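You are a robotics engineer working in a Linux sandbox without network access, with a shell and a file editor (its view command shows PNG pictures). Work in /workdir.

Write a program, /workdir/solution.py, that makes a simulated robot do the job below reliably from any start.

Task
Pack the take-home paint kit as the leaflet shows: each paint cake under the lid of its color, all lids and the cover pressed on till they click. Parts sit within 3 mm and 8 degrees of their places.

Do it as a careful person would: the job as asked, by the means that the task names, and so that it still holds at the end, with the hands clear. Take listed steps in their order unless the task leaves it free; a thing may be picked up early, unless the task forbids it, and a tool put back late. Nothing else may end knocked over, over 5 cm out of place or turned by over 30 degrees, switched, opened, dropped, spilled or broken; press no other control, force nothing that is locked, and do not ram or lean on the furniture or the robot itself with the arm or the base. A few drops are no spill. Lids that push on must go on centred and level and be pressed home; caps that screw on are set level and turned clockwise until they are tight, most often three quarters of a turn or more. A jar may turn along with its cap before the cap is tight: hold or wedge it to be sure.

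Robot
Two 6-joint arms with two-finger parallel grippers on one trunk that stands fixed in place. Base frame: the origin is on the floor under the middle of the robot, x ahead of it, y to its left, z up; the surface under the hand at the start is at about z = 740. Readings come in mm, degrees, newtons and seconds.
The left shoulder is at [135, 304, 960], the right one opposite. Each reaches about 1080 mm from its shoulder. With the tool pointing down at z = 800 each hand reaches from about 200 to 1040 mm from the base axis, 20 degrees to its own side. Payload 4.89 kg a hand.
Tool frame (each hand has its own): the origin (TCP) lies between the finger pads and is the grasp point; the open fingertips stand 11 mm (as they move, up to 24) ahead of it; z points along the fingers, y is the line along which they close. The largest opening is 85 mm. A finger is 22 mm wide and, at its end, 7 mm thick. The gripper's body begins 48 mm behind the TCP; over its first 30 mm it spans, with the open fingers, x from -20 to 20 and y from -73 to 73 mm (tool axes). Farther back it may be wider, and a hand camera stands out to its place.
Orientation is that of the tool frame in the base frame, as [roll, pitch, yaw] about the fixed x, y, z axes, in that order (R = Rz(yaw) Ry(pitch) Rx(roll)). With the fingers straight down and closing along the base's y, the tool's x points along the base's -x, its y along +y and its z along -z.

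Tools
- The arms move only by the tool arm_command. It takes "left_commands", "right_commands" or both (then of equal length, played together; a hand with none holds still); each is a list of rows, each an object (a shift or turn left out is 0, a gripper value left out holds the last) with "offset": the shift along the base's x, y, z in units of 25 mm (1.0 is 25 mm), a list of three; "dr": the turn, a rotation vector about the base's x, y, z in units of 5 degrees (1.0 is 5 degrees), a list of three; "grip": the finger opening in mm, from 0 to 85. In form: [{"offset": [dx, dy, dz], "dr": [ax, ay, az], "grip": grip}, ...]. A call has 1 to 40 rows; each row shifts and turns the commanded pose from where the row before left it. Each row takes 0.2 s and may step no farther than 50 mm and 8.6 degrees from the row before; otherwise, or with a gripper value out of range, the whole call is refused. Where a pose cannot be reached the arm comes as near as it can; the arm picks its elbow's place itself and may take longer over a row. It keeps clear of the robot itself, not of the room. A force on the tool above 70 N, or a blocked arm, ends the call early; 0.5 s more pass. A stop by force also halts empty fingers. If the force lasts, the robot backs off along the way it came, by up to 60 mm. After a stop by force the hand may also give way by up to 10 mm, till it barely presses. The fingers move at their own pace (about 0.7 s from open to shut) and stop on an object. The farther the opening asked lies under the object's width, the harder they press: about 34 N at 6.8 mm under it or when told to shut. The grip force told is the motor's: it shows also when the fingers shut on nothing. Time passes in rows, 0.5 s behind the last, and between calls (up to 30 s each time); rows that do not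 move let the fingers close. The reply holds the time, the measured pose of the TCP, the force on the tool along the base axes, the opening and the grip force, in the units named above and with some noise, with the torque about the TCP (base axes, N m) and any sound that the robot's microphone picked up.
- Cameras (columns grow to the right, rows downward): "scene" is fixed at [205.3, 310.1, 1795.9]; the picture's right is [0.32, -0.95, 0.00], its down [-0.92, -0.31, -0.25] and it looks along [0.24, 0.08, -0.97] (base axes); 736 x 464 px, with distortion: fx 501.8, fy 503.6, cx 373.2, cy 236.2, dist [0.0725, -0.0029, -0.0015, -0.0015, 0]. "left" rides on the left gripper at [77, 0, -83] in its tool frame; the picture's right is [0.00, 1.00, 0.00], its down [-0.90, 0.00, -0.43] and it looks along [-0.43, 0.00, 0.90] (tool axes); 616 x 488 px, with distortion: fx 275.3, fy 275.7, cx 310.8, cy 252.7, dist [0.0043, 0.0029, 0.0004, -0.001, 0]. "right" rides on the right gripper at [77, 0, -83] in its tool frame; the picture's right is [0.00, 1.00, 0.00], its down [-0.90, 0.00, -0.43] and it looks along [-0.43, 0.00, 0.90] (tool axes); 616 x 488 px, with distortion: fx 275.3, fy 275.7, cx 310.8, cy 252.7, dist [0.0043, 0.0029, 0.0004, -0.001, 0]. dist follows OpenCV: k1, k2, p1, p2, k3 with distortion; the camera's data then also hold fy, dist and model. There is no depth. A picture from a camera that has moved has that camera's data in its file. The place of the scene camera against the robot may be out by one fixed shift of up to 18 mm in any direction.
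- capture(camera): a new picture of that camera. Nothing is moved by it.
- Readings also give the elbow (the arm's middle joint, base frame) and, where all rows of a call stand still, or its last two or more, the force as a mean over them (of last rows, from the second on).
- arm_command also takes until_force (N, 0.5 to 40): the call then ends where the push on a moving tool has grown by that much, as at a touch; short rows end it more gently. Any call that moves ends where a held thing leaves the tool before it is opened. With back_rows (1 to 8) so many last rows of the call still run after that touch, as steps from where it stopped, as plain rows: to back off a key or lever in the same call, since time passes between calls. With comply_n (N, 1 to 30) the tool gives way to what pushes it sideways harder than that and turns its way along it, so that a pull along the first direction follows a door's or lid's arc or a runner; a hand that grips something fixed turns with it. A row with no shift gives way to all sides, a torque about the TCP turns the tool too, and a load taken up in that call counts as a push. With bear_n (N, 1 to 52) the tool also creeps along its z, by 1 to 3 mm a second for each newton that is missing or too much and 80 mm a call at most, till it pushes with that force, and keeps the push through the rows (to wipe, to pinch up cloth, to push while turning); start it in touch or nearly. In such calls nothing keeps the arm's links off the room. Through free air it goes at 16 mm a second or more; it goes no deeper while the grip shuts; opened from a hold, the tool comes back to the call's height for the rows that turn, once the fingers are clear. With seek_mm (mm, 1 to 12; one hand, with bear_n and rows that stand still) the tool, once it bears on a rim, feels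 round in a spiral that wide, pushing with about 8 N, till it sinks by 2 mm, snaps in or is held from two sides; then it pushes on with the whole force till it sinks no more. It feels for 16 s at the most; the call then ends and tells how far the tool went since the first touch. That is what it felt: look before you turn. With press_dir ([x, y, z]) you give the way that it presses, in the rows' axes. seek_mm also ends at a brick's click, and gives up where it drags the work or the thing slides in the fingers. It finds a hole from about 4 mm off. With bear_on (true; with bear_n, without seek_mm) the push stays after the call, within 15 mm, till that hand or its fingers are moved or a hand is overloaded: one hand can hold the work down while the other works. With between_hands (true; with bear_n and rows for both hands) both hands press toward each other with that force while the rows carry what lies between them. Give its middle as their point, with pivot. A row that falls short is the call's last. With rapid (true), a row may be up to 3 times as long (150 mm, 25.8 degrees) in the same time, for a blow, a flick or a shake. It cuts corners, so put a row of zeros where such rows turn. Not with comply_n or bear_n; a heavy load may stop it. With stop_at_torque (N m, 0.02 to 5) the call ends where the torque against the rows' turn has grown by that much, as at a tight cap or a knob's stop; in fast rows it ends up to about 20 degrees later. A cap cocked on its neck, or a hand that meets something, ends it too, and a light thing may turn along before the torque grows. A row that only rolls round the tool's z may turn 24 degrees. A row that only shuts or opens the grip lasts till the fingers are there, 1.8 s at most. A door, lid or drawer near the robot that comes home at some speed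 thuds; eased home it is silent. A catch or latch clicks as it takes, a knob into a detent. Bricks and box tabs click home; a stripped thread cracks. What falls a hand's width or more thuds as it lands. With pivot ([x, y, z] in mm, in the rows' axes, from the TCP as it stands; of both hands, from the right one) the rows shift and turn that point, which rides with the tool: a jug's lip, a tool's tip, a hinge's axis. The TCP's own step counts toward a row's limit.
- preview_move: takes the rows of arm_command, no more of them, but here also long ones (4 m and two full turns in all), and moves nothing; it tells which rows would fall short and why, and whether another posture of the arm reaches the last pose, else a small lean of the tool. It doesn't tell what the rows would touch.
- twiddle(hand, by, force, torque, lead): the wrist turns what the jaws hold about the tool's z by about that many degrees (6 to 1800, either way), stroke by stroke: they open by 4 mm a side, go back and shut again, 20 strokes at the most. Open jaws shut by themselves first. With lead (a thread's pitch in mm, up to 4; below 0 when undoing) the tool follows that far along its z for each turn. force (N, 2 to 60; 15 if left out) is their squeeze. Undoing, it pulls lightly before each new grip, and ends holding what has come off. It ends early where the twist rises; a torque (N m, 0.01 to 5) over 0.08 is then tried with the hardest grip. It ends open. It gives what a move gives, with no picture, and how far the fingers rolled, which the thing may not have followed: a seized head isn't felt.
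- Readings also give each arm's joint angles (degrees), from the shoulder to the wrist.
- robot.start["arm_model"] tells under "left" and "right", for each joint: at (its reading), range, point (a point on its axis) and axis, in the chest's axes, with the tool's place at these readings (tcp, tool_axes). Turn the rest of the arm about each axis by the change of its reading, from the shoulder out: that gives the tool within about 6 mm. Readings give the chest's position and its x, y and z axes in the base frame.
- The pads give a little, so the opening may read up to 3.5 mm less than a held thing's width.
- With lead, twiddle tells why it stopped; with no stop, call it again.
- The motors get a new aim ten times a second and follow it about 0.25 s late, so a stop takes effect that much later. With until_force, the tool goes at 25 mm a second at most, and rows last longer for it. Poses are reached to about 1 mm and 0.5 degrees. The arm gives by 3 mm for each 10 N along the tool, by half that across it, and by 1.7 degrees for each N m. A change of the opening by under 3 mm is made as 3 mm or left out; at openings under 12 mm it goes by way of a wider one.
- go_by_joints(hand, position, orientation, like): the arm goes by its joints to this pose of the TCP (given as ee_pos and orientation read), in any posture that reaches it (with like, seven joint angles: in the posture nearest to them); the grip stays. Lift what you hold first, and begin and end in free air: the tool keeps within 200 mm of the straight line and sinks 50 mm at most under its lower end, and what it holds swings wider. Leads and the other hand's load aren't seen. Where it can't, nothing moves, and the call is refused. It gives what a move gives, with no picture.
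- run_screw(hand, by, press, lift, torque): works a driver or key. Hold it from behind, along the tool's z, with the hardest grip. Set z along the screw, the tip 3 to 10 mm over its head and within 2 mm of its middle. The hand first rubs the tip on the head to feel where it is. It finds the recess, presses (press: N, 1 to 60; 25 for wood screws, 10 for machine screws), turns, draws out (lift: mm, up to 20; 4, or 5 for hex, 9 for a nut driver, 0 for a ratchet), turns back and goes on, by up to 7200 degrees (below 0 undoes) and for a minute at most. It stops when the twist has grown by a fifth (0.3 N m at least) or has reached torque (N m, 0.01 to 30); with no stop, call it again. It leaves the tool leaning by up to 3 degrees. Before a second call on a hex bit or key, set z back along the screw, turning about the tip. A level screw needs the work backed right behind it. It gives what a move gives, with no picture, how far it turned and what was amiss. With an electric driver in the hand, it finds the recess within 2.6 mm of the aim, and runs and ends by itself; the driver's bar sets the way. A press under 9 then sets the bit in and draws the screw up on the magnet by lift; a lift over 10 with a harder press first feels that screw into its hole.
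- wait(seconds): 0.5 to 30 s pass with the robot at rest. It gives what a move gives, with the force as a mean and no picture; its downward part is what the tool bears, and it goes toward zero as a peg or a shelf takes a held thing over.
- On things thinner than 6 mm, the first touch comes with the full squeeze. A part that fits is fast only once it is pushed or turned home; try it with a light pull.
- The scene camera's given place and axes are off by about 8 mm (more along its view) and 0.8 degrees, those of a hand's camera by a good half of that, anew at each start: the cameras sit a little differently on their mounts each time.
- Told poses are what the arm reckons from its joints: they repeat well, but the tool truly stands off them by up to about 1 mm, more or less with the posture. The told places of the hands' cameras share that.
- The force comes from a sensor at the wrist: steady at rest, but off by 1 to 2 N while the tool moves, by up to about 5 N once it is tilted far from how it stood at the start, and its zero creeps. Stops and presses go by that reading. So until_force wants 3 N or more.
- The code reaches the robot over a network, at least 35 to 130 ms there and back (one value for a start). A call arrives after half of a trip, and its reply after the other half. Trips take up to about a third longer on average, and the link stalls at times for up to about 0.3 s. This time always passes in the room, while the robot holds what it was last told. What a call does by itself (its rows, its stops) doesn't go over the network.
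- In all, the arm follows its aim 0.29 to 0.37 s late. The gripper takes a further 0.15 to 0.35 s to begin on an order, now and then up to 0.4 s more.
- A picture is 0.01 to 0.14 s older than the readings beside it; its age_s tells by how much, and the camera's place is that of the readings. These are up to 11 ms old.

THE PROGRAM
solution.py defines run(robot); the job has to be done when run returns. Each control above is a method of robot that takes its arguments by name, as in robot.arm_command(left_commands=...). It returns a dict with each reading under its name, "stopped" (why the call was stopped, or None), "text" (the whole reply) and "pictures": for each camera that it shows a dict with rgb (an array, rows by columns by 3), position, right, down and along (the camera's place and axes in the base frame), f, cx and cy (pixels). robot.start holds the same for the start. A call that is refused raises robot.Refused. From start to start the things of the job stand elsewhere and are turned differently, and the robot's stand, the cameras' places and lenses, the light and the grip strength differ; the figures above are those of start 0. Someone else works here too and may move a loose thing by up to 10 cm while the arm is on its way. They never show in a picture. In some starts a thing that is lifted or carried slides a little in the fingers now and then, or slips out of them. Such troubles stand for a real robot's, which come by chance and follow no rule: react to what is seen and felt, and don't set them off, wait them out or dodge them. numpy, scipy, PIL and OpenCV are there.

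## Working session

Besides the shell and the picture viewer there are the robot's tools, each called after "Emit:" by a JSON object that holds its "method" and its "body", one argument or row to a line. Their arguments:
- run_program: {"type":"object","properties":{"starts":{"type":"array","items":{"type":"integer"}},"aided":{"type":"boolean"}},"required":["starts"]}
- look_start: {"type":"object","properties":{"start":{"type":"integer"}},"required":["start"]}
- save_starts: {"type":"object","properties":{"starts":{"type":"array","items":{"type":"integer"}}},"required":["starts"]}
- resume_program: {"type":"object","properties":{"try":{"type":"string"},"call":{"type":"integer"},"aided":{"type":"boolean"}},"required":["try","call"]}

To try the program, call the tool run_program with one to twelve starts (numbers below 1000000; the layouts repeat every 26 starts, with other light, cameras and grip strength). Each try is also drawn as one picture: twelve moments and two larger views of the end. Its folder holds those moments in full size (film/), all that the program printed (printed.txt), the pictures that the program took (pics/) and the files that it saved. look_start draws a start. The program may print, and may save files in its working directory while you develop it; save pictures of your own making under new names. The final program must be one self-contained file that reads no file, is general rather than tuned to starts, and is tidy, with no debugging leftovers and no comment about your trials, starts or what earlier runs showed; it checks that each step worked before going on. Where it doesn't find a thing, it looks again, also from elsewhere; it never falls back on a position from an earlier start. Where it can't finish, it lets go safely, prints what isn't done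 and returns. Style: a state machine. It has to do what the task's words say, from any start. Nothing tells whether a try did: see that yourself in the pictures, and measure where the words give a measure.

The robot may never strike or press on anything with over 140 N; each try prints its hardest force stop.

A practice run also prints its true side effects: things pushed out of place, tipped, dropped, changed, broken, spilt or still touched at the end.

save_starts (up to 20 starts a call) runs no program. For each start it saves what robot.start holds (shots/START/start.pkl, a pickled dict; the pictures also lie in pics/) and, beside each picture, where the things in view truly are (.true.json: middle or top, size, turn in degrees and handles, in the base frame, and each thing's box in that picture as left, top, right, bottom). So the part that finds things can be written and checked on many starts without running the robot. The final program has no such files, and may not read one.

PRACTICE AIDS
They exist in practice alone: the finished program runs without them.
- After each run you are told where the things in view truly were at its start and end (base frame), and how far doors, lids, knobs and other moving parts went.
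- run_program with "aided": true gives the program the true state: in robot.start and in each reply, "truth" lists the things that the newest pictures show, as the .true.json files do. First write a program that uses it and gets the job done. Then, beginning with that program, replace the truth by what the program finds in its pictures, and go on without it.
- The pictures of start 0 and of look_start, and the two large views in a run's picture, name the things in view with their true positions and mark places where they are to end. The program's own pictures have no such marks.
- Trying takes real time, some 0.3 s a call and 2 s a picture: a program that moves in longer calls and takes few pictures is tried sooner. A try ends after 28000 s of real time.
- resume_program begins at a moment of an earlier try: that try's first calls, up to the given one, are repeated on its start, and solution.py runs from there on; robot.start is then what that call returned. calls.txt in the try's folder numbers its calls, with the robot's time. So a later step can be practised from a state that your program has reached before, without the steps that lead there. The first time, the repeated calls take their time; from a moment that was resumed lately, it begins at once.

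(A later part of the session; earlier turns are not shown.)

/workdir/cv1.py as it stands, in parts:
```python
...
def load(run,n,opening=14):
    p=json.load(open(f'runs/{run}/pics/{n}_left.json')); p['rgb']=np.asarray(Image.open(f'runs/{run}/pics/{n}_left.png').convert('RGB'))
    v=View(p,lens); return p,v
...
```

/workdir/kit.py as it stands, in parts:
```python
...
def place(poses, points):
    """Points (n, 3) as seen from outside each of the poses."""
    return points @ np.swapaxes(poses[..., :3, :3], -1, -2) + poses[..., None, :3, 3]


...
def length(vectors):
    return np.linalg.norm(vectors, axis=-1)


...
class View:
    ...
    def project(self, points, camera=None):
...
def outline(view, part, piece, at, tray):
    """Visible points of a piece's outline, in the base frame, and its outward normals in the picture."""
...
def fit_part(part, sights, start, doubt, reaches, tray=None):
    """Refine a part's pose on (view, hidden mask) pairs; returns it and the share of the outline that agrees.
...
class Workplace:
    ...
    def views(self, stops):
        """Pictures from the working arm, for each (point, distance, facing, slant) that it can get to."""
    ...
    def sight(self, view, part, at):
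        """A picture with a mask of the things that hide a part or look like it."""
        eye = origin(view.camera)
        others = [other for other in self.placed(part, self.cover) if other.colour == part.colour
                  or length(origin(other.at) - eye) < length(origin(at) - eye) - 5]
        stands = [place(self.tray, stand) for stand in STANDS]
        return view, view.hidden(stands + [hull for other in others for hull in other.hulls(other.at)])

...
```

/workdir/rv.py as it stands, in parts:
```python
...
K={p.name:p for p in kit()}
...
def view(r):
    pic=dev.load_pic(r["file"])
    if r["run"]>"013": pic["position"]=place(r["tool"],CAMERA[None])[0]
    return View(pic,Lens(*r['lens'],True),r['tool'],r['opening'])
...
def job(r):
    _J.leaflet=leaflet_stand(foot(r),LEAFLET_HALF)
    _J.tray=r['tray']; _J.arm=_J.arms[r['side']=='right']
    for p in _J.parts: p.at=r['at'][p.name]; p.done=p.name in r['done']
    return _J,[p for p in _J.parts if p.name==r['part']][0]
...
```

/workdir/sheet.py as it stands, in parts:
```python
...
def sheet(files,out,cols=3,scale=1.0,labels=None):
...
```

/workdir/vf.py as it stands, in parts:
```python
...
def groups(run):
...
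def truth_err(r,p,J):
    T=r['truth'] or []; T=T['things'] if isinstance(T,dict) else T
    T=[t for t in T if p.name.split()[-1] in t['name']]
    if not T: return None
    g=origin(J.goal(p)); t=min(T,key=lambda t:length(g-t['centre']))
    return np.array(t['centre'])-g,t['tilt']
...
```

```bash
cd /workdir && cat > vf2.py <<'E'
import pickle,numpy as np,collections
np.set_printoptions(suppress=True,precision=1,linewidth=200)
D=pickle.load(open('vf.pkl','rb'))
def ok(F):
    a,s,t,d=F[np.argmax([f[0]-h for f,h in zip(F,(0,.06,.16))])]
    return a>.3 and s<3 and t<8
C=collections.defaultdict(lambda:np.zeros(4,int))
for r in D:
    C[r['name'].split()[-1],r['state'],r['nv']>1]+=[1]+[not ok(r[k]) for k in 'ABC']
for k in sorted(C): print(k,C[k])
for r in D:
    if not all(ok(r[k]) for k in 'ABC') and r['name'].split()[-1] not in('cake',):
        print(r['run'][:3],r['run'][9:],r['n'],r['name'],r['state'][0],r['nv'],'T',None if r['truth'] is None else (r['truth'][0],r['truth'][1]),''.join('+-'[not ok(r[k])] for k in 'ABC'),' '.join('%.2f'%f[0] for f in r['A']),r['A'][1][3],'|',' '.join('%.2f'%f[0] for f in r['B']),r['B'][1][3])
E
python vf2.py | sed 's/array//; s/np.float64//' | cut -c1-170
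```

```text
('brush', 'inspect', True) [31  8 10 10]
('brush', 'verify', False) [61 16 20 20]
('brush', 'verify', True) [16  0  0  0]
('cake', 'verify', False) [387  34  13  14]
('cake', 'verify', True) [34  0  0  0]
('dauber', 'inspect', True) [31  0  0  1]
('dauber', 'verify', False) [55 42 39 39]
('dauber', 'verify', True) [42  1  0  1]
('house', 'inspect', True) [31  1  4  4]
('house', 'verify', False) [56  2  3  3]
('house', 'verify', True) [2 0 0 0]
('lid', 'inspect', True) [186   1  34  27]
('lid', 'verify', False) [397   7   3   3]
('lid', 'verify', True) [7 1 1 1]
('stamp', 'inspect', True) [31  0  0  0]
('stamp', 'verify', False) [55  1  1  1]
('stamp', 'verify', True) [1 1 1 1]
('stick', 'inspect', True) [31  1  4  3]
('stick', 'verify', False) [54 12 14 13]
('stick', 'verify', True) [12  0  0  0]
019 0 358 dauber v 1 T (([-1.3,  0.6, -0.6]), 0) --- 0.62 0.74 0.75 [-2.6 -0.8  2.9] | 0.61 0.75 0.75 [-1.8 -1.5  3. ]
019 0 408 brush i 2 T (([-0.6,  0. , -0.6]), 0) --- 0.56 0.64 0.66 [-0.4 -0.5  3.3] | 0.58 0.65 0.66 [ 0.1 -0.7  2.9]
019 11 440 dauber v 1 T (([ 1. , -1.6, -0.2]), 0) --- 0.56 0.68 0.70 [-1.4 -1.9  2.9] | 0.54 0.71 0.74 [-2.1 -0.   3.1]
019 11 498 blue lid i 2 T (([ 1.2, -1.8, -0.2]), 0) +-- 0.75 0.76 0.79 [ 0.8 -1.1 -1.3] | 0.52 0.62 0.68 [-0.6 -1.7  2.8]
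019 11 498 green lid i 2 T (([ 0.6, -1.3, -0.2]), 0) +-- 0.75 0.78 0.78 [ 1.2 -0.9 -1.4] | 0.49 0.65 0.72 [-1.6 -3.   3.6]
019 11 498 red lid i 2 T (([ 1.4, -1.1, -0.2]), 0) +-- 0.74 0.75 0.75 [ 0.6 -1.3 -0. ] | 0.51 0.68 0.69 [-2.4 -1.7  3.2]
019 11 498 stick i 2 T (([ 0.2, -2. , -0.2]), 0) +-- 0.56 0.57 0.59 [ 0.5 -1.  -0. ] | 0.34 0.40 0.37 [ 2.1 -1.3 10. ]
019 12 354 purple lid i 2 T (([49.2,  0.6,  0.2]), 0) ++- 0.83 0.84 0.84 [ 0.3  0.4 -0.3] | 0.56 0.54 0.65 [0.7 0.1 0.4]
019 12 354 green lid i 2 T (([-0. , -0. ,  0.2]), 0) +-- 0.76 0.76 0.77 [ 0.2 -0.7  0.1] | 0.49 0.63 0.66 [ 0.3 -3.2  3.1]
019 12 354 red lid i 2 T (([-0.8,  1.1,  0.2]), 0) +-- 0.70 0.72 0.72 [0.2 0.2 0.2] | 0.54 0.65 0.69 [-0.9 -1.9  2.4]
019 12 354 house i 2 T (([-1.5, -0.8,  0.7]), 0) +-- 0.59 0.65 0.67 [-0.4 -1.2 -2.1] | 0.56 0.63 0.67 [ 1.5 -1.2 -3.4]
019 13 304 dauber v 1 T (([ 0.3,  0.8, -1.4]), 0) --- 0.59 0.70 0.71 [-2.6  1.3  2.6] | 0.60 0.70 0.70 [-2.7  0.6  2.7]
019 13 337 stick v 1 T (([-0.2,  0.8, -1.4]), 18) -++ 0.56 0.58 0.51 [-0.7  0.5  1.8] | 0.59 0.59 0.48 [-1.  -0.8  2.1]
019 13 362 brush v 1 T (([ 1. ,  0.2, -1.4]), 1) --- 0.48 0.65 0.64 [-1.2 -0.8  4.8] | 0.49 0.66 0.66 [-1.9 -2.2  5.3]
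019 14 340 dauber v 1 T (([0.6, 1. , 1.4]), 8) --- 0.44 0.42 0.63 [-2.2 -0.2  2.1] | 0.43 0.42 0.65 [-1.5 -0.2  2.2]
019 14 403 brush v 1 T (([-1.4,  0.5,  0.3]), 20) -++ 0.58 0.66 0.63 [1.1 2.5 2.9] | 0.68 0.66 0.66 [1.  1.9 3.4]
019 18 340 dauber v 1 T (([ 2.7, -0.9, -0.6]), 0) --- 0.57 0.69 0.71 [-0.6 -0.7  3.1] | 0.48 0.71 0.71 [-2.5 -0.8  3.3]
019 18 366 stick v 1 T (([ 2.3, -0.5,  0.1]), 12) -++ 0.56 0.61 0.55 [4.8 2.3 3.4] | 0.63 0.59 0.56 [2.8 2.2 3.9]
019 25 388 dauber v 1 T (([-1.3, -2.8, -0. ]), 0) --- 0.67 0.78 0.79 [-2.8 -1.8  1.8] | 0.67 0.77 0.79 [-2.5 -0.8  2.1]
019 25 432 brush v 1 T (([-1.3, -1.4, -0. ]), 12) --- 0.61 0.68 0.68 [-1.6 -1.3  3.6] | 0.61 0.68 0.67 [-1.  -0.6  3.8]
019 25 444 brush i 2 T (([-1.3, -1.4, -0. ]), 12) -++ 0.61 0.70 0.69 [-1.1 -0.9  3.7] | 0.68 0.69 0.69 [-0.7 -0.1  2.9]
019 3 357 dauber v 1 T (([ 0.3,  0.6, -0.4]), 0) --- 0.56 0.71 0.71 [-2.8 -0.6  4.1] | 0.56 0.71 0.72 [-2.8 -0.8  4.1]
019 3 407 purple lid i 2 T (([35. , 34.9, -0.4]), 0) +-- 0.85 0.85 0.85 [0.6 0.8 0.3] | 0.47 0.62 0.54 [ 0.6 -0.2  3.8]
019 3 407 blue lid i 2 T (([ 0.4,  0.4, -0.4]), 0) +-- 0.82 0.84 0.84 [ 0.5  0.1 -1. ] | 0.53 0.66 0.70 [-0.4 -1.8  3.2]
019 3 407 green lid i 2 T (([-0.1,  0.9, -0.4]), 0) +-- 0.80 0.82 0.82 [-0.1  0.1 -0.8] | 0.54 0.64 0.64 [-2.1 -3.   4. ]
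019 3 407 yellow lid i 2 T (([ 0.8,  0.1, -0.4]), 0) ++- 0.82 0.83 0.83 [ 0.2  0.1 -0.1] | 0.76 0.78 0.81 [ 0.  -0.1  1.2]
019 3 407 orange lid i 2 T (([ 0.3,  0.6, -0.4]), 0) ++- 0.78 0.78 0.78 [-0.   0.6 -0.3] | 0.64 0.74 0.75 [-1.3 -0.2  2.4]
019 3 407 red lid i 2 T (([ 0.7,  0.1, -0.4]), 0) +-- 0.72 0.72 0.73 [-0.5  0.   0. ] | 0.58 0.68 0.73 [-2.5 -1.5  3.3]
019 3 407 dauber i 2 T (([ 0.3,  0.6, -0.4]), 0) ++- 0.67 0.69 0.75 [-0.3  1.3  1.3] | 0.69 0.68 0.67 [0.  1.1 2.3]
019 3 407 brush i 2 T (([-0.7,  0. , -0.4]), 0) --- 0.58 0.67 0.66 [-0.9 -0.3  3.1] | 0.52 0.63 0.64 [ 0.5 -2.2  5.6]
020 15 359 brush v 1 T (([-0.4, -0.3, -1. ]), 108) --- 0.59 0.68 0.67 [-0.4 -1.2  4. ] | 0.57 0.69 0.70 [ 0.  -0.7  4.5]
020 15 371 brush i 2 T (([-0.4, -0.3, -1. ]), 108) -+- 0.57 0.69 0.68 [-0.4 -1.2  4. ] | 0.63 0.69 0.68 [ 0.  -0.3  3.3]
020 17 329 dauber v 1 T (([ 0.6, -0.5,  1.1]), 0) --- 0.54 0.68 0.71 [-2.7 -2.1  4.6] | 0.55 0.69 0.71 [-2.9 -1.2  4.8]
020 17 384 green lid i 2 T (([ 1.1, -0. , -0. ]), 0) +-+ 0.75 0.77 0.79 [ 0.3 -0.2 -0.2] | 0.48 0.66 0.67 [-1.9 -2.4  4. ]
020 17 384 red lid i 2 T (([ 1. ,  0.3, -0. ]), 0) +-+ 0.67 0.69 0.72 [-0.4 -0.3  0.8] | 0.57 0.71 0.70 [-2.1 -1.   2.9]
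020 17 384 brush i 2 T (([-0.6, -0. , -0. ]), 0) --- 0.56 0.63 0.65 [-0.7 -1.   3.5] | 0.53 0.62 0.65 [ 0.5 -1.8  5.6]
020 19 332 orange lid v 1 T (([ 1.6, -1.7,  1.5]), 0) -++ 0.63 0.69 0.73 [ 2.8  1.9 -0.1] | 0.63 0.71 0.74 [ 1.7  1.1 -0.1]
020 19 352 orange lid v 1 T (([ 1.6, -0.7,  1.5]), 0) --- 0.53 0.57 0.75 [ 4.4  2.4 -1.1] | 0.48 0.56 0.74 [ 3.6  2.4 -1.7]
020 20 316 dauber v 1 T (([-1.3, -0.6, -1.2]), 0) --- 0.58 0.73 0.76 [-4.3 -1.5  3.5] | 0.64 0.74 0.75 [-2.3 -1.1  3.6]
020 20 378 brush v 1 T (([-2. , -0.1, -1.2]), 0) +-- 0.55 0.61 0.62 [-2.4 -1.3  3.8] | 0.61 0.68 0.70 [-1.  -1.1  4.3]
020 20 384 green lid i 2 T (([-1.4, -0.4, -1.2]), 0) -++ 0.12 0.00 0.00 [-0.7 -0.5 -0.1] | 0.75 0.80 0.80 [ 1.1  0.2 -1.1]
020 21 327 dauber v 1 T (([ 0.7, -0.1, -0.8]), 0) --- 0.55 0.72 0.73 [-1.3 -2.7  3.7] | 0.57 0.73 0.75 [-1.8 -1.6  3.8]
020 21 377 blue lid i 2 T (([ 1.7, -0.5, -0.8]), 0) +-- 0.80 0.80 0.81 [ 1.2 -0.6 -0.1] | 0.48 0.58 0.58 [ 1.  -1.4  2.7]
020 21 377 green lid i 2 T (([ 0.9,  0.7, -0.8]), 0) +-- 0.77 0.78 0.80 [ 1.  -0.3 -0.1] | 0.51 0.66 0.67 [ 0.7 -2.7  3.5]
020 21 377 red lid i 2 T (([ 1.1,  0.5, -0.8]), 0) +-- 0.67 0.69 0.71 [ 0.5 -0.6  0.3] | 0.48 0.63 0.69 [-0.6 -2.2  2.7]
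020 21 377 brush i 2 T (([ 0.6, -0.4, -0.8]), 6) +-- 0.58 0.64 0.64 [ 0.9 -1.4  3.7] | 0.46 0.56 0.61 [ 2.  -1.1  6.2]
020 22 320 dauber v 1 T (([-0.2,  0.3,  0.1]), 0) --- 0.62 0.73 0.73 [-2.5  0.8  3. ] | 0.61 0.73 0.75 [-2.2 -0.4  3.1]
020 23 268 orange lid v 1 T (([-2.4, -1.1,  1. ]), 0) -++ 0.47 0.65 0.70 [-2.3  0.6 -3.1] | 0.63 0.66 0.73 [-1.2  0.8 -2.1]
020 23 355 dauber v 1 T (([-0.2, -0.2,  0. ]), 0) --- 0.57 0.72 0.72 [-4.6 -0.7  2.8] | 0.58 0.72 0.72 [-3.5 -0.2  3. ]
020 23 380 stick v 1 T (([-1.2, -0.8,  0. ]), 0) --- 0.44 0.53 0.54 [1.3 2.4 5.2] | 0.40 0.52 0.56 [2.7 2.7 5.1]
020 23 413 blue lid i 2 T (([ 0.7, -0.4,  0. ]), 0) +-- 0.54 0.58 0.57 [-0.3 -0.7 -0.5] | 0.50 0.70 0.74 [-1.2 -2.3  3.9]
020 23 413 green lid i 2 T (([ 0.1, -0.8,  0. ]), 0) +-- 0.72 0.72 0.73 [-0.3 -0.7 -0.6] | 0.50 0.65 0.65 [-1.8 -3.2  4. ]
020 23 413 orange lid i 2 T (([-1.4, -1.1,  0. ]), 0) +-- 0.44 0.67 0.56 [-1.5 -0.8  0. ] | 0.32 0.64 0.57 [-3.8 -0.9  4.8]
020 23 413 red lid i 2 T (([-0. , -0.5,  0. ]), 0) +-- 0.65 0.66 0.68 [-1.  -0.7  0.6] | 0.48 0.66 0.66 [-3.4 -1.9  4.5]
020 24 211 green lid v 1 T (([ 0. , -1.3,  0.8]), 0) +-+ 0.75 0.76 0.77 [-0.  -1.3 -1.4] | 0.52 0.74 0.74 [-0.3 -4.2 -3.1]
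020 5 352 dauber v 1 T (([ 0. , -1.6,  0.9]), 0) --- 0.58 0.69 0.74 [-2.2 -1.8  3.6] | 0.60 0.72 0.73 [-2.1 -0.8  3.8]
020 5 377 stick v 1 T (([-0.8, -2. ,  0.9]), 0) --- 0.43 0.50 0.50 [2.7 1.8 5. ] | 0.41 0.49 0.52 [3.2 3.2 4.8]
020 5 404 brush v 1 T (([-0. , -1.1,  0.9]), 0) +-- 0.53 0.55 0.62 [ 0.3 -0.7  0.8] | 0.51 0.60 0.61 [1.9 1.7 4.3]
020 5 411 brush i 2 T (([ 0.3, -0.7, -1.1]), 0) -++ 0.57 0.65 0.65 [-0.2 -0.6  3. ] | 0.60 0.66 0.66 [0.  0.2 2.1]
020 5 418 brush v 1 T (([ 0.3, -0.7, -1.1]), 0) -+- 0.53 0.65 0.65 [-0.6 -1.   4.1] | 0.55 0.61 0.63 [ 0.5 -1.3  3.2]
021 13 453 dauber v 1 T (([ 0.2, -0.1, -0.9]), 0) --- 0.62 0.74 0.76 [-1.9 -1.6  3. ] | 0.63 0.75 0.76 [-2.1 -0.5  3. ]
021 13 518 brush v 1 T (([-1.2,  0. , -0.6]), 0) --+ 0.50 0.60 0.57 [-2.1 -1.8  5.2] | 0.52 0.60 0.62 [-1.8 -1.7  5. ]
021 13 531 house i 2 T (([-2.1,  2.1, -4.4]), 144) +-- 0.38 0.40 0.45 [-1.1  1.6  2.5] | 0.40 0.42 0.62 [-1.1  2.   0.9]
021 13 683 house v 1 T (([-3.1,  2.1, -4.4]), 144) +-- 0.63 0.66 0.76 [-0.9 -0.5  3.3] | 0.55 0.68 0.67 [-0.2  0.   3.7]
021 13 689 house i 2 T (([-3.1,  2.1, -4.4]), 144) +-- 0.39 0.40 0.46 [-1.8  1.2  4.2] | 0.40 0.45 0.64 [-1.5  2.1 -0.5]
021 16 430 stick v 1 T (([-2.2, -0.5, -1.9]), 36) +-- 0.50 0.55 0.56 [1.3 2.3 3.4] | 0.44 0.54 0.57 [2.  2.2 3.8]
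021 16 494 brush v 1 T (([-1.3, -0.8, -1.9]), 90) --- 0.60 0.67 0.67 [-1.9 -0.8  4.7] | 0.59 0.67 0.69 [-0.9 -0.9  4.5]
021 16 507 stick i 2 T (([-2. , -0.5, -1. ]), 36) -++ 0.57 0.63 0.62 [0.2 0.3 3.1] | 0.57 0.60 0.58 [0.6 0.2 2. ]
021 4 454 stick v 1 T (([-0. ,  1.3, -0.6]), 180) --- 0.41 0.54 0.54 [-0.4  6.4  4.8] | 0.43 0.55 0.55 [0.1 6.  4.5]
021 4 485 yellow lid i 2 T (([ 0.4,  0.5, -0.6]), 0) +-- 0.78 0.78 0.80 [ 0.7  0.4 -0.7] | 0.66 0.79 0.80 [ 3.1  0.2 -3.3]
021 4 485 house i 2 T (([-0.7, -0.9, -0.1]), 0) +-- 0.67 0.71 0.71 [-1.5  0.6  1.1] | 0.60 0.68 0.68 [ 1.4 -1.2 -3.2]
021 9 433 dauber v 1 T (([ 0.7, -0.9, -0.2]), 0) --- 0.61 0.74 0.76 [-2.2 -1.3  3. ] | 0.63 0.75 0.76 [-2.1 -0.7  3. ]
021 9 526 brush i 2 T (([-0.2, -0.3, -0.2]), 0) +-- 0.62 0.68 0.68 [-1.  -0.3  2.9] | 0.63 0.70 0.70 [-0.2 -0.1  3.3]
024 26 181 blue lid v 1 T (([-0.9,  2.4,  0.8]), 0) -++ 0.65 0.72 0.73 [-0.4  2.9 -1.6] | 0.70 0.75 0.76 [ 0.3  2.1 -1. ]
024 28 247 brush v 1 T (([-1.1,  0.4, -0.9]), 0) --- 0.58 0.67 0.67 [-0.5  0.4  4.2] | 0.55 0.63 0.64 [-0.4 -0.6  4.3]
024 28 542 dauber v 1 T (([-0.4, -0. , -0.9]), 0) --- 0.58 0.71 0.72 [-2.6  0.4  3.7] | 0.56 0.72 0.72 [-2.4 -0.2  4. ]
024 28 571 stick v 1 T (([-1. ,  0.7, -0.9]), 0) --- 0.46 0.53 0.54 [2.4 3.9 4.6] | 0.41 0.53 0.55 [2.9 3.1 4.9]
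024 29 448 brush i 2 T (([-0.3,  0.7, -1.2]), 24) -++ 0.63 0.70 0.70 [-0.4  0.4  3.1] | 0.66 0.70 0.70 [-0.8 -0.1  3.1]
024 31 435 dauber v 1 T (([ 1.1, -0.1, -0.2]), 0) -++ 0.59 0.66 0.65 [-1.   4.2  0.6] | 0.61 0.63 0.67 [-2.1  4.3  1. ]
024 31 560 brush v 1 T (([ 0.6,  1.4, -0.4]), 126) -++ 0.55 0.62 0.63 [-1.4 -0.2  4.7] | 0.57 0.62 0.58 [-1.1 -0.8  4.8]
024 32 278 house v 1 T (([-1.7, -0.1, -0.6]), 0) --- 0.66 0.77 0.77 [ 0.2 -2.2 -3.9] | 0.67 0.78 0.78 [ 0.8 -1.8 -3.7]
024 32 352 dauber v 1 T (([-0.2, -0.1, -0.6]), 0) --- 0.61 0.71 0.72 [-2.9 -1.5  3.2] | 0.63 0.71 0.72 [-2.2 -0.4  3.3]
024 32 414 brush v 1 T (([-0.7,  0. , -1.1]), 7) --- 0.56 0.65 0.65 [-1.5 -1.7  4.5] | 0.58 0.65 0.65 [-0.8 -1.2  4.8]
024 32 426 purple lid i 2 T (([34.1, 33.9, -1.1]), 0) +-+ 0.73 0.78 0.77 [ 0.1 -0.9  1.6] | 0.38 0.67 0.71 [ 0.4 -1.6  3.8]
024 32 426 blue lid i 2 T (([-0.5, -0.5, -1.1]), 0) +-+ 0.72 0.74 0.72 [-0.  -0.9 -0.5] | 0.44 0.71 0.76 [-1.2 -2.4  3.7]
024 32 426 green lid i 2 T (([-0.1,  0. , -1.1]), 0) +-+ 0.75 0.76 0.76 [ 0.1 -0.9 -0.1] | 0.42 0.62 0.64 [-1.9 -3.4  4.6]
024 32 426 orange lid i 2 T (([ 0.4, -0.2, -1.1]), 0) +-+ 0.74 0.76 0.75 [-0.5 -0.7  0.8] | 0.49 0.65 0.64 [-1.8 -1.3  3.9]
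024 32 426 red lid i 2 T (([-0.2,  0.4, -1.1]), 0) +-+ 0.69 0.74 0.74 [-0.7 -0.8  0.8] | 0.39 0.69 0.68 [-2.4 -2.1  4. ]
024 32 426 brush i 2 T (([-0.7,  0. , -1.1]), 7) +-- 0.64 0.62 0.64 [-0.7 -1.5  4.1] | 0.48 0.71 0.70 [ 0.3 -2.8  6.3]
024 34 421 dauber v 1 T (([-1.9,  1. , -1.1]), 0) --- 0.63 0.71 0.72 [-2.7 -1.   2.6] | 0.63 0.72 0.74 [-1.3 -1.4  2.8]
024 34 499 brush v 1 T (([-1.3, -0.6, -1.1]), 1) +-- 0.66 0.68 0.68 [-1.  -1.   2.6] | 0.58 0.64 0.67 [ 0.2 -1.6  4.9]
024 34 505 brush i 2 T (([-1.3, -0.6, -1.1]), 1) +-- 0.62 0.68 0.67 [-1.  -0.4  2.6] | 0.61 0.70 0.69 [ 0.1 -0.7  3.2]
024 36 514 dauber v 1 T (([ 1.4, -1.3,  0.1]), 0) --- 0.62 0.73 0.75 [-2.1 -0.3  3.2] | 0.60 0.73 0.74 [-2.1 -0.7  3.4]
024 36 540 stick v 1 T (([ 0.2,  0.5, -1.1]), 0) --- 0.55 0.62 0.49 [1.7 2.4 4. ] | 0.56 0.62 0.50 [1.2 1.8 3.9]
024 36 579 brush v 1 T (([-1. ,  1.3, -1.1]), 105) +-- 0.60 0.64 0.66 [-0.5  0.7  3. ] | 0.59 0.68 0.69 [-1.2 -0.7  4.7]
024 37 345 dauber v 1 T (([ 0.8,  1. , -0.1]), 0) --- 0.60 0.72 0.73 [-2.1 -1.   3. ] | 0.62 0.74 0.74 [-2.1 -0.1  3.2]
024 37 469 blue lid i 2 T (([ 0.8,  0.8, -0.1]), 0) +-- 0.78 0.78 0.76 [-0.1 -0.5 -0.6] | 0.50 0.60 0.66 [-1.4 -2.1  4.1]
024 37 469 green lid i 2 T (([ 0.3,  2.4, -0.1]), 0) +-- 0.73 0.76 0.79 [ 0.1  0.2 -1. ] | 0.47 0.62 0.66 [-1.8 -2.5  3.6]
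024 37 469 orange lid i 2 T (([ 0.7,  1.1, -0.1]), 0) +-- 0.76 0.76 0.77 [-0.7 -0.5  0.3] | 0.62 0.68 0.70 [-2.  -0.7  2.6]
024 37 469 red lid i 2 T (([ 1.1,  1.6, -0.1]), 0) +-- 0.55 0.61 0.65 [-1.3 -0.6  1.6] | 0.44 0.65 0.63 [-2.9 -1.7  3.7]
024 37 469 stick i 2 T (([-1.1,  0.6,  0.9]), 1) +-- 0.48 0.49 0.43 [-0.5 -0.1  1.9] | 0.28 0.45 0.40 [ 1.1 -2.1 10.6]
024 37 469 brush i 2 T (([ 0.6,  1.5, -0.1]), 163) +-- 0.68 0.69 0.68 [-0.8 -0.7  2.5] | 0.61 0.63 0.62 [ 0.8 -2.5  5.4]
024 38 382 house v 1 T (([-1.1, -1.2,  0.8]), 0) -++ 0.65 0.73 0.81 [ 0.5 -1.2 -3.7] | 0.69 0.74 0.74 [ 1.2 -0.4 -3.2]
024 38 514 green lid i 2 T (([1.3, 0.7, 0.3]), 0) +-- 0.78 0.78 0.80 [0.8 0.3 0.1] | 0.45 0.60 0.61 [ 1.1 -2.7  3.2]
024 38 514 orange lid i 2 T (([ 1.3, -0.6,  0.3]), 0) +-- 0.71 0.72 0.75 [-0.2 -1.1  0.7] | 0.53 0.65 0.69 [-1.  -2.3  2.5]
024 38 514 red lid i 2 T (([1.5, 0.6, 0.3]), 0) +-- 0.69 0.70 0.68 [-0.1 -0.7  1.3] | 0.50 0.62 0.68 [-0.6 -2.7  3.1]
024 38 514 house i 2 T (([-0.1, -0.2,  0.8]), 0) -++ 0.57 0.64 0.66 [-1.4  1.2  2.5] | 0.53 0.54 0.50 [-0.1 -0.4 -1.3]
024 38 514 stick i 2 T (([-0.3,  0.2,  0.3]), 54) +-- 0.56 0.58 0.56 [0.2 1.1 2.9] | 0.32 0.43 0.40 [ 2.5  1.6 12.8]
024 38 514 brush i 2 T (([ 1. , -0.4,  0.3]), 0) --- 0.60 0.69 0.69 [ 0.2 -0.8  3.6] | 0.48 0.58 0.59 [ 2.4 -1.4  6.1]
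024 43 433 dauber v 1 T (([2.2, 0. , 0.1]), 0) -++ 0.52 0.64 0.61 [-0.3  5.5  1.9] | 0.59 0.62 0.61 [-2.8  5.2  1.7]
024 43 535 brush v 1 T (([ 0.1, -0.5,  1.1]), 88) +-- 0.61 0.64 0.61 [-0.1 -0.2  3.4] | 0.60 0.68 0.68 [-1.2 -1.2  4.9]
024 43 541 blue lid i 2 T (([1.3, 0.8, 0.1]), 0) +-+ 0.76 0.82 0.83 [ 1.6  0.8 -1. ] | 0.52 0.62 0.66 [-0.6 -1.7  3.1]
024 43 541 green lid i 2 T (([1.7, 1.4, 0.1]), 0) +-+ 0.75 0.77 0.81 [ 2.1  1.  -1.1] | 0.44 0.63 0.66 [-1.8 -3.2  4.3]
024 43 541 red lid i 2 T (([1.5, 1.6, 0.1]), 0) +-+ 0.66 0.69 0.69 [1.  1.1 0.4] | 0.54 0.66 0.66 [-2.2 -1.2  3.2]
024 43 541 stick i 2 T (([0.3, 0.6, 0.1]), 36) +-+ 0.54 0.55 0.58 [1.3 0.8 1.2] | 0.34 0.41 0.43 [2.5 0.2 9.5]
024 43 541 brush i 2 T (([ 0.1, -0.5,  1.1]), 88) +-+ 0.63 0.65 0.65 [ 0.2 -0.2  3.5] | 0.47 0.57 0.56 [ 0.3 -3.   7.9]
024 47 592 brush v 1 T (([-1.8, -1. , -1.2]), 18) +-- 0.66 0.70 0.70 [-1.7 -1.   2.3] | 0.62 0.69 0.70 [-0.5 -0.6  3.4]
027 52 372 dauber v 1 T (([-0.7, -0.4, -1. ]), 0) --- 0.68 0.77 0.77 [-1.9 -1.7  2.1] | 0.69 0.76 0.78 [-1.5 -1.4  2.2]
027 53 437 dauber v 1 T (([ 0.5, -1.2, -0.3]), 0) --- 0.66 0.75 0.76 [-1.9 -0.9  2.9] | 0.66 0.76 0.77 [-2.2 -0.   2.7]
027 53 462 stick v 1 T (([ 0.1, -1.2, -0.3]), 0) --- 0.43 0.54 0.58 [-0.3  1.5  4.3] | 0.41 0.55 0.56 [-0.1  2.7  4.9]
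027 53 509 brush v 1 T (([-0.9,  0.2, -0.3]), 144) +-+ 0.59 0.61 0.60 [-0.7  0.4  2.1] | 0.59 0.66 0.64 [-0.2  3.   5.4]
027 56 427 house v 1 T (([ 0.1, -1.1,  2. ]), 0) +-- 0.67 0.72 0.69 [ 2.9 -0.6 -1.4] | 0.60 0.70 0.76 [ 3.1  0.4 -2. ]
027 56 507 dauber v 1 T (([-0.9,  1.1, -1.1]), 0) --- 0.65 0.74 0.71 [-5.4  2.6  0.5] | 0.62 0.72 0.72 [-4.8  1.5  0.8]
027 56 533 stick v 1 T (([-1.3, -0. ,  1.5]), 18) --- 0.56 0.65 0.52 [-1.3  2.8  3.6] | 0.59 0.65 0.55 [-0.7  1.9  3.3]
027 59 452 dauber v 1 T (([1.3, 0.3, 0.9]), 0) --- 0.61 0.68 0.69 [-1.6 -0.2  3.2] | 0.60 0.69 0.70 [-1.8 -0.3  3.3]
027 61 387 dauber v 1 T (([-0.6, -0.4, -0.5]), 0) --- 0.62 0.76 0.77 [-2.6 -0.7  3.2] | 0.63 0.76 0.77 [-2.3 -0.5  3.1]
027 61 454 brush v 1 T (([-0.7, -0.2, -0.9]), 0) --- 0.56 0.66 0.64 [-0.8 -1.1  4.9] | 0.56 0.66 0.65 [-1.  -1.2  5.1]
027 68 257 dauber v 1 T (([ 1.7, -0.5, -0.7]), 0) --- 0.60 0.69 0.71 [-1.4 -0.9  3. ] | 0.57 0.69 0.72 [-2.2 -0.8  3.3]
027 68 538 stick v 1 T (([1.1, 0.4, 0.3]), 0) +-- 0.51 0.57 0.44 [-0.3 -0.8  2.6] | 0.50 0.57 0.44 [-0.7 -1.1  2.8]
027 70 215 blue lid v 1 T (([0.2, 2. , 1. ]), 0) -++ 0.65 0.72 0.71 [ 1.8  2.6 -2.2] | 0.71 0.73 0.75 [ 1.6  1.4 -2.1]
027 72 350 red lid v 1 T (([-16.5,  -1.3,   0.5]), 34) --- 0.24 0.32 0.69 [ 0.5 -2.4  1. ] | 0.23 0.32 0.67 [ 0.1 -2.1  1.4]
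027 72 356 red lid v 3 T (([-16.5,  -1.3,   0.5]), 34) --- 0.04 0.38 0.75 [-14.6  -1.   -0.4] | 0.03 0.44 0.75 [-15.5  -1.   -0.1]
027 72 492 stamp v 1 T (([-2.2, -2.4,  4.8]), 31) --- 0.24 0.30 0.79 [-1.7 -2.1  1.9] | 0.25 0.31 0.79 [-2.3 -2.3  1.8]
027 72 498 stamp v 3 T (([-2.2, -2.4,  4.8]), 31) --- 0.14 0.25 0.27 [-3.3 -3.9 -0.4] | 0.13 0.22 0.27 [-3.3 -2.9  1.5]
027 72 574 dauber v 1 T (([-0.1,  0.4, -0.5]), 0) --- 0.66 0.74 0.75 [-2.   0.9  2.5] | 0.65 0.74 0.75 [-2.2  0.2  2.7]
027 72 640 brush v 1 T (([-0.9, -0.2, -0.5]), 108) +-- 0.57 0.63 0.64 [-1.1 -0.   4.5] | 0.55 0.62 0.64 [-1.1 -1.4  5.4]
027 74 395 dauber v 1 T (([-0.2,  0.3, -0.4]), 0) --- 0.58 0.72 0.73 [-3.3  0.   3.5] | 0.59 0.72 0.73 [-2.4 -0.1  3.7]
027 74 477 brush v 1 T (([-0.3,  0.8, -0.4]), 162) ++- 0.55 0.65 0.64 [0.5 1.9 2. ] | 0.47 0.67 0.68 [ 2.1 -0.1  1. ]
027 75 389 dauber v 1 T (([ 0.2,  0.3, -0.6]), 0) --- 0.55 0.73 0.72 [-4.4 -0.4  3.6] | 0.57 0.73 0.73 [-4.1  0.   3.6]
027 75 435 brush v 1 T (([ 0.1,  0.8, -0.6]), 0) -++ 0.57 0.64 0.63 [2.  2.1 4.1] | 0.70 0.73 0.73 [2.5 0.2 1.8]
030 102 468 dauber v 1 T (([1.1, 0.6, 0.3]), 0) --- 0.59 0.74 0.72 [-1.8 -1.7  3.4] | 0.58 0.74 0.73 [-1.3 -1.9  3.4]
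030 102 560 brush v 1 T (([-1.1,  0.1,  0.3]), 0) +-- 0.61 0.65 0.62 [-1.2  1.3  0.6] | 0.44 0.58 0.60 [0.1 2.4 4.4]
030 80 510 dauber v 1 T (([-0.1,  0.3, -0.4]), 0) --- 0.65 0.77 0.77 [-0.5 -1.8  2.9] | 0.66 0.77 0.77 [-0.3 -2.   2.6]
030 81 412 dauber v 1 T (([-1.6, -0.1, -1. ]), 0) -++ 0.54 0.61 0.63 [-4.9 -0.3  1.2] | 0.56 0.60 0.64 [-4.1 -1.1  1.5]
030 81 460 stick v 1 T (([ 0.3,  0.9, -0.1]), 36) --- 0.49 0.55 0.58 [2.4 3.1 3.9] | 0.48 0.55 0.44 [2.8 2.3 4. ]
030 83 356 dauber v 1 T (([-0.7, -1.2,  0.2]), 0) +-- 0.60 0.65 0.65 [-3.7  0.7  3. ] | 0.57 0.66 0.65 [-4.2  1.3  2.8]
030 83 375 stick v 1 T (([-1.5, -0.6,  0.2]), 18) +-- 0.50 0.56 0.59 [2.6 3.1 4.7] | 0.47 0.54 0.57 [3.1 3.7 4.6]
030 83 447 brush v 1 T (([-1.7, -0.7,  0.2]), 180) -++ 0.56 0.62 0.62 [-1.9 -1.6  4.2] | 0.56 0.61 0.61 [-1.3 -1.1  4.2]
030 84 481 brush v 1 T (([-1.9, -0.4, -1. ]), 144) +-+ 0.60 0.63 0.66 [-1.6 -0.9  3.7] | 0.59 0.65 0.64 [-0.7 -0.4  4.1]
030 86 229 blue lid v 1 T (([ 0.2, -0.2,  0.4]), 0) -+- 0.68 0.75 0.77 [-0.2  1.3 -2.7] | 0.69 0.76 0.77 [-0.2  1.5 -2.5]
030 88 504 dauber v 1 T (([ 0.3, -1.3, -0.7]), 0) -++ 0.53 0.59 0.60 [-4.5 -1.8  2. ] | 0.56 0.59 0.59 [-4.3 -1.5  2. ]
030 88 534 stick v 1 T (([-1.1, -1. , -0.1]), 0) +-+ 0.52 0.56 0.52 [0.3 1.2 2.6] | 0.52 0.58 0.53 [1.3 1.8 3.1]
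030 89 395 dauber v 1 T (([-0.3, -0.3, -0.5]), 0) --- 0.59 0.74 0.77 [-2.4 -0.8  3.2] | 0.60 0.75 0.77 [-2.2 -0.2  3.2]
030 90 346 dauber v 1 T (([-0.8,  0. ,  0.1]), 0) --- 0.67 0.75 0.75 [-2.4 -0.7  2.3] | 0.68 0.76 0.77 [-1.6 -1.3  2.4]
030 90 412 brush v 1 T (([-0.9, -0.3,  0.1]), 0) -++ 0.50 0.58 0.60 [-0.7  3.1  3.8] | 0.64 0.65 0.65 [1.5 0.2 0.9]
030 93 488 brush v 1 T (([-0.6, -0.9, -0.4]), 108) -+- 0.50 0.61 0.64 [-0.3 -2.5  4.8] | 0.57 0.62 0.63 [ 0.8 -1.6  3.4]
030 95 496 dauber v 1 T (([-0.4,  0.4, -0.7]), 0) --- 0.67 0.76 0.78 [-2.8 -0.6  2.5] | 0.68 0.76 0.77 [-2.  -0.4  2.5]
030 95 544 stick v 1 T (([-1.1, -0.9, -0.6]), 144) --- 0.47 0.55 0.54 [1.3 1.6 4.3] | 0.46 0.55 0.48 [2.6 1.5 3.9]
030 95 573 brush v 1 T (([-0.3, -0.1, -0.6]), 0) +-- 0.62 0.63 0.64 [-1.6 -0.6  3.5] | 0.63 0.70 0.71 [-1.  -1.3  4.6]
030 99 463 dauber v 1 T (([ 1.6,  0.5, -0.4]), 0) --- 0.64 0.74 0.75 [-0.6  2.2  2.2] | 0.63 0.75 0.78 [-1.2  1.8  2.4]
030 99 523 brush v 1 T (([-0.8, -0. , -0.4]), 13) --- 0.63 0.70 0.71 [-0.4 -0.5  3.4] | 0.63 0.70 0.68 [-0.5 -0.6  3.5]
032 260011 319 dauber v 1 T (([ 0.8,  0.2, -1.1]), 0) --- 0.53 0.72 0.74 [-2.7  0.   4.2] | 0.54 0.72 0.74 [-2.7 -0.2  4.5]
032 260011 325 dauber v 3 T (([ 0.8,  0.2, -1.1]), 0) -+- 0.42 0.49 0.49 [ 0.1 -0.1 -3.2] | 0.42 0.51 0.52 [-0.  -0.1 -3. ]
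032 260011 335 dauber v 1 T (([ 0.8,  0.2, -1.1]), 0) --- 0.51 0.70 0.68 [-1.7 -2.4  2. ] | 0.49 0.69 0.67 [-2.  -2.4  1.9]
032 78009 321 dauber v 1 T (([-0.4, -0.8, -1.2]), 0) --- 0.61 0.75 0.74 [-3.   1.4  2.5] | 0.61 0.76 0.75 [-3.1  0.5  2.5]
032 78009 346 stick v 1 T (([-1.1, -0.1, -1.2]), 0) --- 0.54 0.62 0.54 [1.5 3.  4.2] | 0.54 0.62 0.55 [1.5 2.3 4.2]
```

```bash
cd /workdir && cat > vf3.py <<'E'
from vf import *
def collect(name,maxn=40):
    data=[]
    runs=sorted(f.split('/')[1] for f in glob.glob('runs/*/views.pkl') if f[5:8]>='024')
    for run in runs:
        try: R,G=groups(run)
        except AssertionError: continue
        for nm,rs,k in G:
            if nm!=name or not rs: continue
            J,_=job(rs[-1]); p=[q for q in J.parts if q.name==name][0]
            if p.at is None: continue
            t=truth_err(rs[-1],p,J)
            if t is None or length(t[0])>3: continue
            S=[]
            for r in rs:
                v=view(r); s=J.sight(v,p,p.at); v.balanced; S.append(s)
            data.append((rs[0]['state'][0]+str(len(rs)),S,p.at.copy(),J.tray.copy()))
    out=[]
    for kind in ('v1','v3','i2'): out+=[d for d in data if d[0]==kind][-maxn:]
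    return out
if __name__=='__main__':
    name=sys.argv[1]; data=collect(name,14); p=K[name]
    import matplotlib
E
cat > vf4.py <<'E'
from vf3 import *
name=sys.argv[1]; data=collect(name,4); p=K[name]; T=[];L=[]
for kind,S,at0,tray in data[:4]+data[4:6]+data[-2:]:
    at,a=fit_part(p,S,at0,(1,1,.2,.5,.5,1),(5,3,2,2),tray)
    v,hid=S[0] if kind!='v3' else S[1]
    px=v.project(place(at,p.points)); lo=np.floor(px.min(0)-10).astype(int); hi=np.ceil(px.max(0)+10).astype(int)
    c=(lo+hi)//2; h=int((hi-lo).max()//2); k=440/(2*h)
    M=np.array([[k,0,-(c[0]-h)*k],[0,k,-(c[1]-h)*k]]); im=cv2.warpAffine(v.rgb[...,::-1].copy(),M,(440,440),flags=cv2.INTER_CUBIC)
    for piece in p.pieces:
        if piece.colour:
            P,_=outline(v,p,piece,at,tray)
            if len(P):
                for q in v.project(P): cv2.circle(im,tuple(np.round(M@np.append(q,1)).astype(int).tolist()),1,(0,0,255),-1)
    T.append(im); L.append('%s %.2f'%(kind,a))
sheet(T,'v/%s.png'%name,4,labels=L)
E
python vf4.py dauber & python vf4.py brush; wait
```

```text
(no output)
```

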